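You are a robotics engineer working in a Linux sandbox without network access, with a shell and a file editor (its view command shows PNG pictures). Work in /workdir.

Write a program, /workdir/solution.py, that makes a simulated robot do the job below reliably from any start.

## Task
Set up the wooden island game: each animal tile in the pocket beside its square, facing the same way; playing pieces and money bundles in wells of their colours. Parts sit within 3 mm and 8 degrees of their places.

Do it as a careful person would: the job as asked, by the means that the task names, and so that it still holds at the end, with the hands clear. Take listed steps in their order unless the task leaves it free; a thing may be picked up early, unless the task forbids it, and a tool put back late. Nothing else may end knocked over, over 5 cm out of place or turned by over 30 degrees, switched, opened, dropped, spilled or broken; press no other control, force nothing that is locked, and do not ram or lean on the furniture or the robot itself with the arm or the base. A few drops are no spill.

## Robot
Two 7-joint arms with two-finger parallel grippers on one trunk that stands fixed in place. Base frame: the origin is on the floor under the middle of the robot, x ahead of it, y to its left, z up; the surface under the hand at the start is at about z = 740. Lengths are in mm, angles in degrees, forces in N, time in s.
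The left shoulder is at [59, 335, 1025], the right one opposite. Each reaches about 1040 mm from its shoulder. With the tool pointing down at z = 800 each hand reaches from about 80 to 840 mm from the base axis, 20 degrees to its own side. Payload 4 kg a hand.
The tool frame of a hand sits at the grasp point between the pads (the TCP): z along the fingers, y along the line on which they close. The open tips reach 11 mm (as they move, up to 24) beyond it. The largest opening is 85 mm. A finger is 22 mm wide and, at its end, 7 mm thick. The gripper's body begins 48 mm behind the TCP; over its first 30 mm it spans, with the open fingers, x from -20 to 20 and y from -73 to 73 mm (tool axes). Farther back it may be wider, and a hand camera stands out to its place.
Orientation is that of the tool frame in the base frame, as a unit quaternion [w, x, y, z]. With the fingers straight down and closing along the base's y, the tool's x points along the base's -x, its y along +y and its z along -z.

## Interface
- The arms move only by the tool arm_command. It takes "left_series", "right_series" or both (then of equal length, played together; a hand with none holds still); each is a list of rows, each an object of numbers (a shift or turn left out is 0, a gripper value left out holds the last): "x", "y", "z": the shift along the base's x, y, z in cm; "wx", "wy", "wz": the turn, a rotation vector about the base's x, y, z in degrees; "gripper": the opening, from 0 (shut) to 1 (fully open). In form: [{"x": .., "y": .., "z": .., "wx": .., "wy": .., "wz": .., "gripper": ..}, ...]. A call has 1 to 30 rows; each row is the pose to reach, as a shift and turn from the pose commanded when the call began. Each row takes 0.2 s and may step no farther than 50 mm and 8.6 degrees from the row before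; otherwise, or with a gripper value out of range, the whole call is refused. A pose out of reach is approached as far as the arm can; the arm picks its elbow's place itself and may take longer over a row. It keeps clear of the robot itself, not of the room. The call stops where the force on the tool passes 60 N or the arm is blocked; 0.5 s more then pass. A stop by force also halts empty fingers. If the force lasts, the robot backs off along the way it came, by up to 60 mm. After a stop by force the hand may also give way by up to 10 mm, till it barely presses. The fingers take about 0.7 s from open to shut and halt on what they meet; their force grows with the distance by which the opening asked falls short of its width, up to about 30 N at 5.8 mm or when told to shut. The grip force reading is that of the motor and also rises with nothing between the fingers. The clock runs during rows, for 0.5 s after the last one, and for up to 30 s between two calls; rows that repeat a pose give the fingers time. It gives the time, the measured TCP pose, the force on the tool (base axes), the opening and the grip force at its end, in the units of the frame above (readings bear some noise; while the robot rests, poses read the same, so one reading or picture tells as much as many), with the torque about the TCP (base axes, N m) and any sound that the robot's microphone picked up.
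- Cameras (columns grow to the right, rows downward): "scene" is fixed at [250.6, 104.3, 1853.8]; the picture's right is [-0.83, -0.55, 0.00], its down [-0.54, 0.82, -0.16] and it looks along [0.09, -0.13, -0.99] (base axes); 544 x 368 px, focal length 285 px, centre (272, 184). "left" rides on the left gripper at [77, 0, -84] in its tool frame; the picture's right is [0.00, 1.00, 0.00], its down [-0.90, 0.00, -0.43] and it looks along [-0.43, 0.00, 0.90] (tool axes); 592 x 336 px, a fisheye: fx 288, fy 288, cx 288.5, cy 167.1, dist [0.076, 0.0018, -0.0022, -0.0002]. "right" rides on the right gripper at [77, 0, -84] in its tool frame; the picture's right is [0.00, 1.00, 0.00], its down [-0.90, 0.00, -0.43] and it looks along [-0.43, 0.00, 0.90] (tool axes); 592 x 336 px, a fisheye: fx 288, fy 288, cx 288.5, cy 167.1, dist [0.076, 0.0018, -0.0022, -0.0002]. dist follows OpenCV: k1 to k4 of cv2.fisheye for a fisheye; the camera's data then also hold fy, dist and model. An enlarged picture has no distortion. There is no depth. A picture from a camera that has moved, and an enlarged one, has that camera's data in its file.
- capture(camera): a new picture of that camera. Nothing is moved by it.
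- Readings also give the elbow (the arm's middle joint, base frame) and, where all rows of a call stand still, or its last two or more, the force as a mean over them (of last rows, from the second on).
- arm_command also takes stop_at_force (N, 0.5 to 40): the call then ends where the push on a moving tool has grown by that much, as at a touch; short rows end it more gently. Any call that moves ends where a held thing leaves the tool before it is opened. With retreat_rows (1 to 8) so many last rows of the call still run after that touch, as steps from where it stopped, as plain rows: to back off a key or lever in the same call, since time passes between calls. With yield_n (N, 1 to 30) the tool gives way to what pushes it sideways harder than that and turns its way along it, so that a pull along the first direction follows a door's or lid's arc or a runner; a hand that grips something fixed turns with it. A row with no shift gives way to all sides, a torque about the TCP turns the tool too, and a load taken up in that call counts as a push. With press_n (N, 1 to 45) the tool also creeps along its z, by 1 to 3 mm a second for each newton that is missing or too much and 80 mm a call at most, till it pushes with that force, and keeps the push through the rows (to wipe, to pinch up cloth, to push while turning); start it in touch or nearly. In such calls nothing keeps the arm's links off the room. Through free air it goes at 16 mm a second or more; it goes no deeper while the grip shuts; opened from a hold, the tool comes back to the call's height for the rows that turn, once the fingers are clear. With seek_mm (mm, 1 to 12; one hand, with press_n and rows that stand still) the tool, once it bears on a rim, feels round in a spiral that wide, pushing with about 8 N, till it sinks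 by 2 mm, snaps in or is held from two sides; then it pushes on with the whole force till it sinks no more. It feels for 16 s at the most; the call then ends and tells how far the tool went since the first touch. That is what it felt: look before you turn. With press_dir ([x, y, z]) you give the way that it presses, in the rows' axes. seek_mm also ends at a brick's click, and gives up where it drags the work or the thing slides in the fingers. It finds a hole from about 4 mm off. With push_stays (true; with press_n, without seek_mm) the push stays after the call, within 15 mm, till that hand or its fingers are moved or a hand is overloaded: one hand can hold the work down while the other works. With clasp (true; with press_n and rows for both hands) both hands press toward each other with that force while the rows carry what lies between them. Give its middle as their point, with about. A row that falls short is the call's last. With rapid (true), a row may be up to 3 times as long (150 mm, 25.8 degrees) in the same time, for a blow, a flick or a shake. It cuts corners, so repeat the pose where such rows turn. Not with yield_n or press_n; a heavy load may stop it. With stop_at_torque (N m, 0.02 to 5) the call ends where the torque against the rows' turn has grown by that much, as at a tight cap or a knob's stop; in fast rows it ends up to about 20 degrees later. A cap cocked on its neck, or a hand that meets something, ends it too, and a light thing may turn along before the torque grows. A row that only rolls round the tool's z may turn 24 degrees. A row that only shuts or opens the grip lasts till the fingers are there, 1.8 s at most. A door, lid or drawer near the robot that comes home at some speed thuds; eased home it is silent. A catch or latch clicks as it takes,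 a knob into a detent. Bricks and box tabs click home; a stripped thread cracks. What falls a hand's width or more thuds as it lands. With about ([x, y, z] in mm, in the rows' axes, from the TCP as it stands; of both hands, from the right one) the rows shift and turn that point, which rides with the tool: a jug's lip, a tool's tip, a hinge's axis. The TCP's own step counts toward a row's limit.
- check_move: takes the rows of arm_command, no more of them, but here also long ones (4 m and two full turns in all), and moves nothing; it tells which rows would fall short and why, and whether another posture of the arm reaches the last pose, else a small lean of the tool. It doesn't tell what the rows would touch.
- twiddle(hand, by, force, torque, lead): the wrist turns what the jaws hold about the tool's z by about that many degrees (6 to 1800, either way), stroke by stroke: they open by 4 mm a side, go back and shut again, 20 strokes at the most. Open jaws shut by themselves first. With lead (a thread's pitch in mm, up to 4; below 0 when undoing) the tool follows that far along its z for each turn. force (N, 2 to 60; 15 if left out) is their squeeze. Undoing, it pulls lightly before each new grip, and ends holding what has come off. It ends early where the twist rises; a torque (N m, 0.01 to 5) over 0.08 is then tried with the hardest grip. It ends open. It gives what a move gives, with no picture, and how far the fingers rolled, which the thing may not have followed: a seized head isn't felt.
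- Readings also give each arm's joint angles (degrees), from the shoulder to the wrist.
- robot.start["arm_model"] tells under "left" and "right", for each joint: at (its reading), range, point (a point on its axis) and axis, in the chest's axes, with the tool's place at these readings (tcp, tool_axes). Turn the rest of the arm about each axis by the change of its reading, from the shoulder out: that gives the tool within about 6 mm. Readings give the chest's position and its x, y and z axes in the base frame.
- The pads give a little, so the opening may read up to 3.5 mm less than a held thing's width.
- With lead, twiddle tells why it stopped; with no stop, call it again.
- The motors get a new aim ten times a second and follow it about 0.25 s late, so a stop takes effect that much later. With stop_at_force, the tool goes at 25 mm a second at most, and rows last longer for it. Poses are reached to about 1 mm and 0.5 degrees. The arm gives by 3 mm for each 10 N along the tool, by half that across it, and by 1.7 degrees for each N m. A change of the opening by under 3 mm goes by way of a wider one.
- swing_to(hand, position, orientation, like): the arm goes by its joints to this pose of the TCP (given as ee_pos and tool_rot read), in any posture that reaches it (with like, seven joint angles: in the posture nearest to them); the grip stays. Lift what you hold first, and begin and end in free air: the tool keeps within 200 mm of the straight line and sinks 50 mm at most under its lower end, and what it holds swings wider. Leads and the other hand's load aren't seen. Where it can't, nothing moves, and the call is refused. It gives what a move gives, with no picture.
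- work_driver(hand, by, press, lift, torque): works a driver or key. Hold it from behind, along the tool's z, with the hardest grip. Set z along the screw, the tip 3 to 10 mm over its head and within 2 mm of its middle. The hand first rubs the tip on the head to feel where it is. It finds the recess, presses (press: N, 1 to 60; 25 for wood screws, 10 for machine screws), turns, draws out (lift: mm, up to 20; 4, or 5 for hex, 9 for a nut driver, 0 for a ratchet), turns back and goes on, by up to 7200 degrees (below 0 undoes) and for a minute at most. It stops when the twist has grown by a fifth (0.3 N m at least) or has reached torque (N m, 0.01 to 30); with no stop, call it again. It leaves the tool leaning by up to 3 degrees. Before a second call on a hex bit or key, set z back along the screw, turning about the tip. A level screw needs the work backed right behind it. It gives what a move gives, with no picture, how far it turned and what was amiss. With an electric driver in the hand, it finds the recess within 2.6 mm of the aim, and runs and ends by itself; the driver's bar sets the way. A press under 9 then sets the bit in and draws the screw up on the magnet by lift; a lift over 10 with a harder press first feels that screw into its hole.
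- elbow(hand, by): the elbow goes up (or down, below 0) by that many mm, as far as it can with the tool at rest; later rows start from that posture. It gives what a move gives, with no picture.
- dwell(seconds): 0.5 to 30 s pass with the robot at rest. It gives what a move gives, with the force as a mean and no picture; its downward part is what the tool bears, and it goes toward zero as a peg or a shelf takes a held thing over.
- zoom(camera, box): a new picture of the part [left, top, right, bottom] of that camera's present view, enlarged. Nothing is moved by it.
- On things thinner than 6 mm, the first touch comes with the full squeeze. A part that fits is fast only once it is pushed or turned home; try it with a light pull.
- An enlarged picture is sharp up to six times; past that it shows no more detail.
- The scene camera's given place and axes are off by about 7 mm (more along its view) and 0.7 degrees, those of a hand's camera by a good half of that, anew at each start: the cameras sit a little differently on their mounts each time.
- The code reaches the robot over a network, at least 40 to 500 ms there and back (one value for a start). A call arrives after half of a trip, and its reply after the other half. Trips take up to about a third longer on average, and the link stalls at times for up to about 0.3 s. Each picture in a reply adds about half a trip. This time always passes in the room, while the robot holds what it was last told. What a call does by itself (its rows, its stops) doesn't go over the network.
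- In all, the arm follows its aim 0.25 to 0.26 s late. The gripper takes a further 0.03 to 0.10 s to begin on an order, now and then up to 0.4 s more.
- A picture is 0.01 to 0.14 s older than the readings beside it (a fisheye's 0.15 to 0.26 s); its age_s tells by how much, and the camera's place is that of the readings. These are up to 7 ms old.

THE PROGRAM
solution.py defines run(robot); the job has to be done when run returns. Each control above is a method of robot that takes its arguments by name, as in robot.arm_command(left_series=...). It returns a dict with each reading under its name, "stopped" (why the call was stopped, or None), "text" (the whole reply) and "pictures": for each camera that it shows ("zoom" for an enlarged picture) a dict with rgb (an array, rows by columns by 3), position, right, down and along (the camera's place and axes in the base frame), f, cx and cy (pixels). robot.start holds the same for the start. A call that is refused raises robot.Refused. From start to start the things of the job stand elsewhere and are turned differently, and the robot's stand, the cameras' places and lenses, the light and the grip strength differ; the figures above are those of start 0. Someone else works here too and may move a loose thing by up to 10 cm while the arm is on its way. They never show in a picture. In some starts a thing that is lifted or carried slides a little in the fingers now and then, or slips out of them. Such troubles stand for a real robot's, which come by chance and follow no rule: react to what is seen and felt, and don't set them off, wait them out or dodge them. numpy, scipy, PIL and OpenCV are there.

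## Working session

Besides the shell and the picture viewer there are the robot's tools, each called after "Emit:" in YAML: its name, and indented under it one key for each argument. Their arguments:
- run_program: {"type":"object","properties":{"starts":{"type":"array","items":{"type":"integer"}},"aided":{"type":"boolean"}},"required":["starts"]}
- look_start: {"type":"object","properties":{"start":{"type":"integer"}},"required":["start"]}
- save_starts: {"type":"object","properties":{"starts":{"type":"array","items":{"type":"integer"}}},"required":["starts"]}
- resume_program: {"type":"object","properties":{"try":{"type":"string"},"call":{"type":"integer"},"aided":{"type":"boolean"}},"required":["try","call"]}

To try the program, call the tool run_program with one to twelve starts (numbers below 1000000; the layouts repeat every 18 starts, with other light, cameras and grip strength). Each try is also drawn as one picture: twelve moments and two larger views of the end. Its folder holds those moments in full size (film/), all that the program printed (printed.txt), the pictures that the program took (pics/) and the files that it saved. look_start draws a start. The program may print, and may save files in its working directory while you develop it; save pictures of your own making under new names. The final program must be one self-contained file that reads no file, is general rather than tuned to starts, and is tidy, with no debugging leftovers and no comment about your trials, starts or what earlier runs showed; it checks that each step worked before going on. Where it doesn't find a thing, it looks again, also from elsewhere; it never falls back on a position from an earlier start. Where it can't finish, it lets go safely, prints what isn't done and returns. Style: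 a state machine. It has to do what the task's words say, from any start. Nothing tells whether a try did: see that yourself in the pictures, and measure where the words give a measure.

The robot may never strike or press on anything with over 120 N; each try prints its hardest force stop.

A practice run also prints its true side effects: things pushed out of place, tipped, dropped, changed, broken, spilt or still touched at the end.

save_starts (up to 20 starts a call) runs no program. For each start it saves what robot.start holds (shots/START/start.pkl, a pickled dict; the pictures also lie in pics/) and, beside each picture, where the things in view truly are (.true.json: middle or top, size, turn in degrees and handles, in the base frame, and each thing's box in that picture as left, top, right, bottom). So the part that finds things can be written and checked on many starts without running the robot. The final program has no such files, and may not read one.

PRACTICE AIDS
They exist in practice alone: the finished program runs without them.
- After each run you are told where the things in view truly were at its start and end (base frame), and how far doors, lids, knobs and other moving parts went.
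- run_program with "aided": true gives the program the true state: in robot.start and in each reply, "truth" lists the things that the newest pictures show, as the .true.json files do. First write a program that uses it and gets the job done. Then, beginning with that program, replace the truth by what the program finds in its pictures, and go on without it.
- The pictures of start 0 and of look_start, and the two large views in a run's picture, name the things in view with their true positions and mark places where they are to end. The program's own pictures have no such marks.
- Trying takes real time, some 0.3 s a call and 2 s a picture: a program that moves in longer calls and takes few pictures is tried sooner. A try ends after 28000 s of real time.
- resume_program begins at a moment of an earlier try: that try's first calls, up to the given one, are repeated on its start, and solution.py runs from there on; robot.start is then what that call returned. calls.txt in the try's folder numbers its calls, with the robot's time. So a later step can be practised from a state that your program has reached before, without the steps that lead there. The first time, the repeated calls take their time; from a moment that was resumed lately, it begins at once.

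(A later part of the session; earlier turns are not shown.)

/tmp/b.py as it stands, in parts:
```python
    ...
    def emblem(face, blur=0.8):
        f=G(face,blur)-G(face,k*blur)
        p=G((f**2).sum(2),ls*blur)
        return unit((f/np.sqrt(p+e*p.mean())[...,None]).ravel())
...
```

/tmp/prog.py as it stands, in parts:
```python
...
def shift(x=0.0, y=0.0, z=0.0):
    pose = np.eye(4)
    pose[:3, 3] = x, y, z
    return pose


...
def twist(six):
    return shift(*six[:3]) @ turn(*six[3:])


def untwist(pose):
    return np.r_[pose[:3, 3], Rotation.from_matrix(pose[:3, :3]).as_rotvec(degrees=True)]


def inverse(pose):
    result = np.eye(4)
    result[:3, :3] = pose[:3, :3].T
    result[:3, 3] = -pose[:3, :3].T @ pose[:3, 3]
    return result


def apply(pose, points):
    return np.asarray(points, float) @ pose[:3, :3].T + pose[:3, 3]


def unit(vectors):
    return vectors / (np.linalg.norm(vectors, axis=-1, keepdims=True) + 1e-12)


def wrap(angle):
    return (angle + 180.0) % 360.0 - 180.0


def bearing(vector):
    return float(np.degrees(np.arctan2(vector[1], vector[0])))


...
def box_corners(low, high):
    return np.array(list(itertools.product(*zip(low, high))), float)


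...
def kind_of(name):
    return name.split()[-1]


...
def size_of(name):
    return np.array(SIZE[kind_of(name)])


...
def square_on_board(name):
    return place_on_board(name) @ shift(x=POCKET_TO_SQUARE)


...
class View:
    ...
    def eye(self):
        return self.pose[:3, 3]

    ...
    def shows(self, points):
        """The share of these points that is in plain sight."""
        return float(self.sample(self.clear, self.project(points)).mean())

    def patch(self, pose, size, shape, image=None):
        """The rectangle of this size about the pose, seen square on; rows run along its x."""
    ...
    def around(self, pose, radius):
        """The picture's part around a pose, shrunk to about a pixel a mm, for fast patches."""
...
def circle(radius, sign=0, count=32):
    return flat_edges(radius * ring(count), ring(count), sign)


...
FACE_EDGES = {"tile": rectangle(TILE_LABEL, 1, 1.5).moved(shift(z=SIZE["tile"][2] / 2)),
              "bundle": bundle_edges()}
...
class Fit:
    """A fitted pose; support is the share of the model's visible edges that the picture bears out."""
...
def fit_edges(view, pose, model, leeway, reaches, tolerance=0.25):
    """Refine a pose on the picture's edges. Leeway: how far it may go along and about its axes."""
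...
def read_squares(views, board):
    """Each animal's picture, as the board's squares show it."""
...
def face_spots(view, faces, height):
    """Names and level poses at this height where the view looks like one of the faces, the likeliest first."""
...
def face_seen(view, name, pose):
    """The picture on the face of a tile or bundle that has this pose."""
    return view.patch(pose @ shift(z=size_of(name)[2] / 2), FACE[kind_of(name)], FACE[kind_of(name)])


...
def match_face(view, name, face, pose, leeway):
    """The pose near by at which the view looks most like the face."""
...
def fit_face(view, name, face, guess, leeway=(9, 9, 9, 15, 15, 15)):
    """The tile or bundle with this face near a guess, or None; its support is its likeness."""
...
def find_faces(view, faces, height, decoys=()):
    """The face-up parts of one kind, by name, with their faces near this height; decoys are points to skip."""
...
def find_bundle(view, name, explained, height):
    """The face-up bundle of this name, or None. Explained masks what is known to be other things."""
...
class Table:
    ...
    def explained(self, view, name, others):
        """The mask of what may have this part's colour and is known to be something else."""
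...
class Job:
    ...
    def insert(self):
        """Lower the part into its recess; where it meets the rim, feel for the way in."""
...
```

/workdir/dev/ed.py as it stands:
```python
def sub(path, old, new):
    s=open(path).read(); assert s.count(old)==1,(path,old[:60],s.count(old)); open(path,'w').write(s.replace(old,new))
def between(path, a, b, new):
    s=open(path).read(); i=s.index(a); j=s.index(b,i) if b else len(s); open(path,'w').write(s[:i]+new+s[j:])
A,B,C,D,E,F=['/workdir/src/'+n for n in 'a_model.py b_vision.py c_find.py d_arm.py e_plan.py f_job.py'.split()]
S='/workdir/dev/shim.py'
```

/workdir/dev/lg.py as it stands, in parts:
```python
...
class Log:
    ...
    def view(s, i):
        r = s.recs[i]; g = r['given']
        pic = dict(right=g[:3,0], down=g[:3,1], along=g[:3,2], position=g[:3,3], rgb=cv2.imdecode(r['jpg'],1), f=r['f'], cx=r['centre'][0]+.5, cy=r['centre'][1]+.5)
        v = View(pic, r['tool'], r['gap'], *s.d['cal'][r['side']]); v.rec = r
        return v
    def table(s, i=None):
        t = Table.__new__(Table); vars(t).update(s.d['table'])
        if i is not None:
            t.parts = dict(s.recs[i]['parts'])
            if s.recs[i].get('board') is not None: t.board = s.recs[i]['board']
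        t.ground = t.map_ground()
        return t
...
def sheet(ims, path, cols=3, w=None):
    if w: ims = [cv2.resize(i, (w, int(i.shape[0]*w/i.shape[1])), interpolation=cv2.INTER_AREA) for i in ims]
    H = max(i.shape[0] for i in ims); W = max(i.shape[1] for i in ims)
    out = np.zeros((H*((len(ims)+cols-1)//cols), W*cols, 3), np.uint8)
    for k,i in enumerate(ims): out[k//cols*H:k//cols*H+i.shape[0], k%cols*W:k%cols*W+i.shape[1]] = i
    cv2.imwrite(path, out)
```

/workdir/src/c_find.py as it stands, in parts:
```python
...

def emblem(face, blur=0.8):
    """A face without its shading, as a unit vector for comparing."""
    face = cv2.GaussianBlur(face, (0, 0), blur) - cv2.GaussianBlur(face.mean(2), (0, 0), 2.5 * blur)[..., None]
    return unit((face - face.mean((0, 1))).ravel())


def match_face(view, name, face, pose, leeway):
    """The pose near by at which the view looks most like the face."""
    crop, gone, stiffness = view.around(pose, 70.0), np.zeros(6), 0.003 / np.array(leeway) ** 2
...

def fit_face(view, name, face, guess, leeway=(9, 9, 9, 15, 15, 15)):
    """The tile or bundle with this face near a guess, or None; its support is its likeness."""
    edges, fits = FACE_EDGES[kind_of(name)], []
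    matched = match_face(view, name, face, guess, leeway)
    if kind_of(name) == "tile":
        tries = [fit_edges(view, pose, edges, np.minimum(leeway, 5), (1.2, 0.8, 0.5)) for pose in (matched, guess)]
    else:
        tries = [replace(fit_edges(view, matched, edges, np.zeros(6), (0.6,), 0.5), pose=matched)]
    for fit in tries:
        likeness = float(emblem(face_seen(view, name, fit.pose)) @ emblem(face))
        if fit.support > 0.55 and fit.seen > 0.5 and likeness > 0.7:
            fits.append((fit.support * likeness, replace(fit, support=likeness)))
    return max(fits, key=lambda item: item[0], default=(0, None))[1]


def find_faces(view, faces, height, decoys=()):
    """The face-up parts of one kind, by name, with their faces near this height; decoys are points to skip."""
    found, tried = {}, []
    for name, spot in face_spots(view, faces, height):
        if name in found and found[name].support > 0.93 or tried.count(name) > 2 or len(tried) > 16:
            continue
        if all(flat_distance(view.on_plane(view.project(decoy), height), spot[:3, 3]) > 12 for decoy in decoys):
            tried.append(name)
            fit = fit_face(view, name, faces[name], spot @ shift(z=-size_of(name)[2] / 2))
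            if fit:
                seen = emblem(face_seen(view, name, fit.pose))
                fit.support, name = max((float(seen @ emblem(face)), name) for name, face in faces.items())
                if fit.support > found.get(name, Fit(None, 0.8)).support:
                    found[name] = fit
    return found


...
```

```bash
cd /workdir; PYTHONPATH=dev python3 - <<'EOF'
from ed import *
between(C,'def match_face(','def fit_face(','''def match_face(view, name, face, pose, leeway):
    """The pose near by at which the view looks most like the face."""
    crop, gone, stiffness = view.around(pose, 70.0), np.zeros(6), 0.002 / np.array(leeway) ** 2
    grid = np.indices(face.shape[:2]).reshape(2, -1).T - (np.array(face.shape[:2]) - 1) / 2
    points = np.c_[grid, np.full(len(grid), size_of(name)[2] / 2)]
    motions = np.concatenate([np.broadcast_to(np.eye(3), (len(grid), 3, 3)),
                              np.radians(np.cross(np.eye(3), points[:, None]))], 1)
    for blur in (2.2, 1.3, 0.8):
        goal = emblem(face, blur)
        for _ in range(8):
            now, sight = emblem(face_seen(crop, name, pose), blur), points - apply(inverse(pose), view.eye)
            flow = motions[..., :2] - motions[..., 2:] * (sight[:, :2] / sight[:, 2:])[:, None]
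            rise = np.stack(np.gradient((now + goal).reshape(face.shape) / 2, axis=(0, 1)), -1).reshape(-1, 3, 2)
            slopes = (rise @ flow.transpose(0, 2, 1)).reshape(-1, 6)
            step = np.linalg.solve(slopes.T @ slopes + np.diag(stiffness), slopes.T @ (goal - now) - stiffness * gone)
            pose, gone = pose @ twist(step), gone + step
            if np.abs(step).max() < 0.05 * blur:
                break
    return pose


''')
EOF
python3 /tmp/b.py
```

```text
old
   t rms [0.54 0.58 0.82 0.65 0.44 0.21] max [0.89 1.5  1.84 1.53 1.05 0.39] like 0.89
   h rms [0.31 1.37 0.57 0.52 0.69 0.54] max [0.41 1.72 0.73 0.82 1.08 1.03] like 0.89
   s rms [1.38 0.99 1.67 3.49 7.77 0.6 ] max [ 4.01  2.61  4.84 10.35 23.26  1.68] like 0.77
(2, 0.3, 3)
   t rms [0.64 0.35 0.77 0.49 0.36 0.26] max [1.33 0.93 1.68 0.85 0.65 0.48] like 0.85
   h rms [0.44 0.97 0.22 0.31 0.62 0.6 ] max [0.63 1.44 0.36 0.56 1.21 1.18] like 0.81
   s rms [0.35 0.57 0.61 0.61 0.58 0.35] max [0.49 1.22 0.93 1.28 1.2  0.82] like 0.91
(1.6, 0.3, 3)
   t rms [0.61 0.31 0.74 0.44 0.35 0.28] max [1.3  0.74 1.65 0.83 0.65 0.59] like 0.84
   h rms [0.58 0.95 0.41 0.31 0.65 0.61] max [1.   1.43 0.79 0.48 1.24 1.19] like 0.83
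   s rms [0.36 0.58 0.65 0.64 0.54 0.34] max [0.57 1.28 1.03 1.32 1.12 0.81] like 0.93
(2.5, 0.1, 3)
   t rms [0.75 0.39 0.89 0.58 0.45 0.31] max [1.63 1.01 1.91 0.9  0.95 0.59] like 0.83
   h rms [0.4  0.78 0.15 0.55 0.5  0.51] max [0.46 1.23 0.19 1.06 0.97 1.  ] like 0.77
   s rms [0.33 0.58 0.61 0.74 0.6  0.37] max [0.46 1.23 0.93 1.54 1.21 0.87] like 0.87
(2, 1, 3)
   t rms [0.58 0.37 0.74 0.54 0.37 0.23] max [1.05 1.05 1.4  1.16 0.92 0.39] like 0.86
   h rms [1.67 6.51 5.9  4.54 1.23 0.76] max [ 3.29 12.85 11.78  9.08  2.43  1.49] like 0.49
   s rms [0.36 0.54 0.57 0.51 0.59 0.33] max [0.48 1.13 0.87 0.9  1.1  0.8 ] like 0.93
(2, 100, 3)
   t rms [0.56 0.46 0.76 0.63 0.45 0.21] max [0.9  1.22 1.56 1.49 1.22 0.32] like 0.86
   h rms [1.55 6.22 5.52 4.47 0.71 0.55] max [ 3.06 12.24 11.03  8.93  1.25  1.04] like 0.48
   s rms [0.36 0.51 0.51 0.47 0.53 0.28] max [0.48 1.   0.78 1.02 1.19 0.74] like 0.95
```

```bash
cd /workdir; cat > /tmp/a.py <<'EOF'
sys_path=__import__('sys').path.insert(0,'/workdir/dev')
from lg import *
L=Log(9); T=L.table(); ims=[]
K=5
def show(v,pose,lab):
    p=v.patch(pose@shift(z=8),(84,48),(84*K,48*K),v.rgb); p=np.uint8(np.clip(p*220/np.percentile(p,98),0,255)); p=np.ascontiguousarray(p.transpose(1,0,2)[::-1,:,::-1])
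    for x,y,_ in FACE_EDGES['bundle'].points: cv2.circle(p,(int(((x+42)*K-.5)*16),int(((24-y)*K-.5)*16)),14,(0,0,255),-1,cv2.LINE_AA,4)
    cv2.putText(p,lab,(2,14),0,.5,(0,255,255),1)
    return p
for i in (163,199,205,211):
    v0=L.view(i-1); n=v0.rec['name']; f0=find_bundle(v0,n,T.explained(v0,n,{}),T.level+22); face=face_seen(v0,n,f0.pose)
    v=L.view(i); g=v.tool@v.rec['held']
    ims+=[show(v0,f0.pose,'hover'),show(v,g,'prior'),show(v,match_face(v,n,face,g,(5,5,5,8,8,8)),'photo')]
sheet(ims,'pics/s1.png',3)
EOF
python3 /tmp/a.py
```

```text
(no output)
```

View /workdir/pics/s1.png

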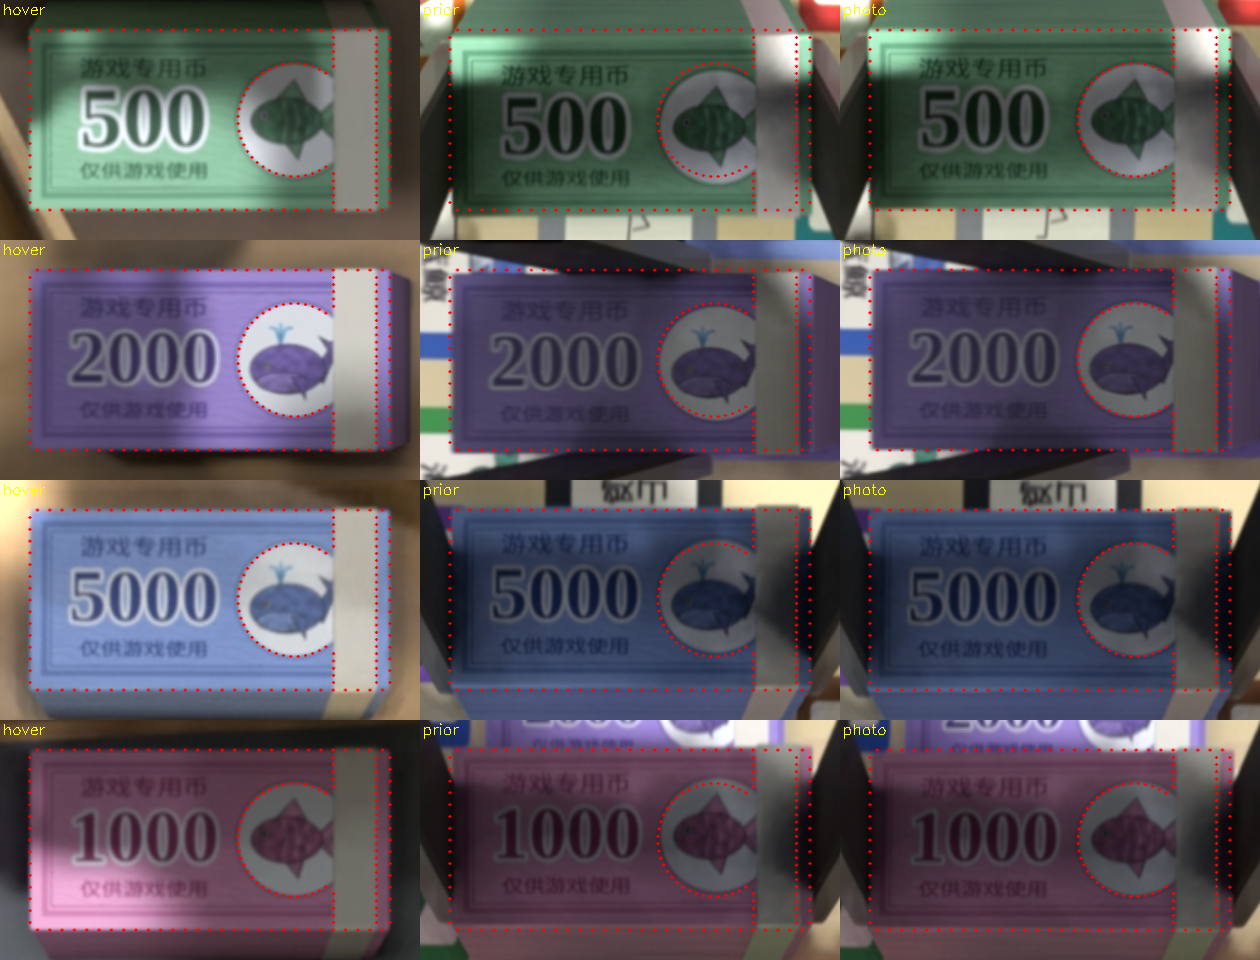

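```bash
cd /workdir; PYTHONPATH=dev python3 - <<'EOF'
from ed import *
between(C,'def emblem(','def match_face(','''def emblem(face, blur=0.8):
    """A face without its shading and at an even contrast, as a unit vector for comparing."""
    face = cv2.GaussianBlur(face, (0, 0), blur) - cv2.GaussianBlur(face, (0, 0), 2 * blur)
    power = cv2.GaussianBlur((face ** 2).sum(2), (0, 0), 3 * blur)
    return unit((face / np.sqrt(power + 0.3 * power.mean() + 1e-9)[..., None]).ravel())


''')
between(C,'def fit_face(','def find_faces(','''def fit_face(view, name, face, guess, leeway=(9, 9, 9, 15, 15, 15)):
    """The tile or bundle with this face near a guess, or None; its support is its likeness."""
    pose, edges = match_face(view, name, face, guess, leeway), FACE_EDGES[kind_of(name)]
    fit = Fit(pose, 1.0, view.shows(apply(pose, edges.points)))
    if kind_of(name) == "tile":
        fit = fit_edges(view, pose, edges, np.minimum(leeway, 5), (1.2, 0.8, 0.5))
    likeness = float(emblem(face_seen(view, name, fit.pose)) @ emblem(face))
    return replace(fit, support=likeness) if fit.support > 0.6 and fit.seen > 0.5 and likeness > 0.62 else None


''')
sub(C,"found[name].support > 0.93 or","found[name].support > 0.85 or")
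sub(C,"Fit(None, 0.8)","Fit(None, 0.7)")
EOF
cat > /tmp/a.py <<'EOF'
sys_path=__import__('sys').path.insert(0,'/workdir/dev')
from lg import *
import time
L=Log(9); T=L.table()
V=[L.view(i) for i in range(44)]
faces=read_squares(V[:14],T.board); names=list(faces)
E=np.array([emblem(f) for f in faces.values()]); S=E@E.T; np.fill_diagonal(S,0); print('cross',S.max(1))
tr=L.recs[20]['truth']; dec=[(T.board@square_on_board(n))[:3,3] for n in names]
miss=[];errs=[];t0=time.time();sup=[];mg=[]
for i,v in enumerate(V):
    f=find_faces(v,faces,T.level+19,dec)
    for n in names:
        c=np.array(tr[n]['centre'],float)
        if n in f:
            e=f[n].pose[:3,3]-c; errs.append(e); sup.append(f[n].support); mg.append(np.diff(np.sort(E@emblem(face_seen(v,n,f[n].pose))))[-1])
            if np.abs(e).max()>8 or abs(wrap(bearing(f[n].pose[:3,0])-tr[n]['yaw']-90))>3: print('bad',i,n,e,f[n].support)
        elif v.shows(c+box_corners((-27,-27,6),(27,27,7)))>0.99: miss.append((i,n))
print(len(errs),miss,np.std(errs,0),np.mean(errs,0),np.percentile(sup,[0,10,50]),'margin',np.percentile(mg,[0,10,50]),(time.time()-t0)/44)
t0=time.time(); face_spots(V[0],faces,760); print(time.time()-t0);t0=time.time(); face_spots(L.view(45),faces,760); print(time.time()-t0)
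for i in [45,50,55,62,65,71,79,82,86]:
    v=L.view(i); r=v.rec; n=r['name']; g=v.tool@r['held']; lee=(5,5,5,8,8,8)
    f=fit_face(v,n,faces[n],g@twist([2,-2,2,3,-3,1]),lee)
    print(i,n[:8],untwist(inverse(g)@f.pose),'%.2f'%f.support)
EOF
python3 /tmp/a.py
```

```text
cross [0.86 0.42 0.39 0.39 0.4  0.4  0.32 0.86 0.34 0.22 0.39 0.42]
72 [] [0.74 0.85 0.89] [ 0.28 -0.19  1.72] [0.88 0.9  0.94] margin [0.02 0.04 0.54] 1.9170855771411548
1.315582275390625
0.4993436336517334
45 black he [ 0.67  0.1  -0.4   0.26 -0.3   0.41] 0.86
50 beige cr [-0.25 -0.25  0.3  -0.25  0.19  0.13] 0.93
55 beige cr [-0.4   1.    0.11  0.15 -0.5   0.18] 0.93
62 purple s [ 0.02 -0.22 -0.5  -0.22  0.01 -0.05] 0.78
65 blue wha [ 0.05 -0.39 -0.71 -0.07 -0.01  0.  ] 0.89
71 grey her [-0.23 -0.52 -0.18 -0.04 -0.08 -0.03] 0.86
79 yellow f [-0.75  0.3  -0.43 -0.06 -0.03 -0.07] 0.87
82 red beet [-0.3   1.04 -0.67  0.09  0.19  0.06] 0.92
86 pink mot [-0.04  0.23 -0.07 -0.01 -0.11 -0.09] 0.88
```

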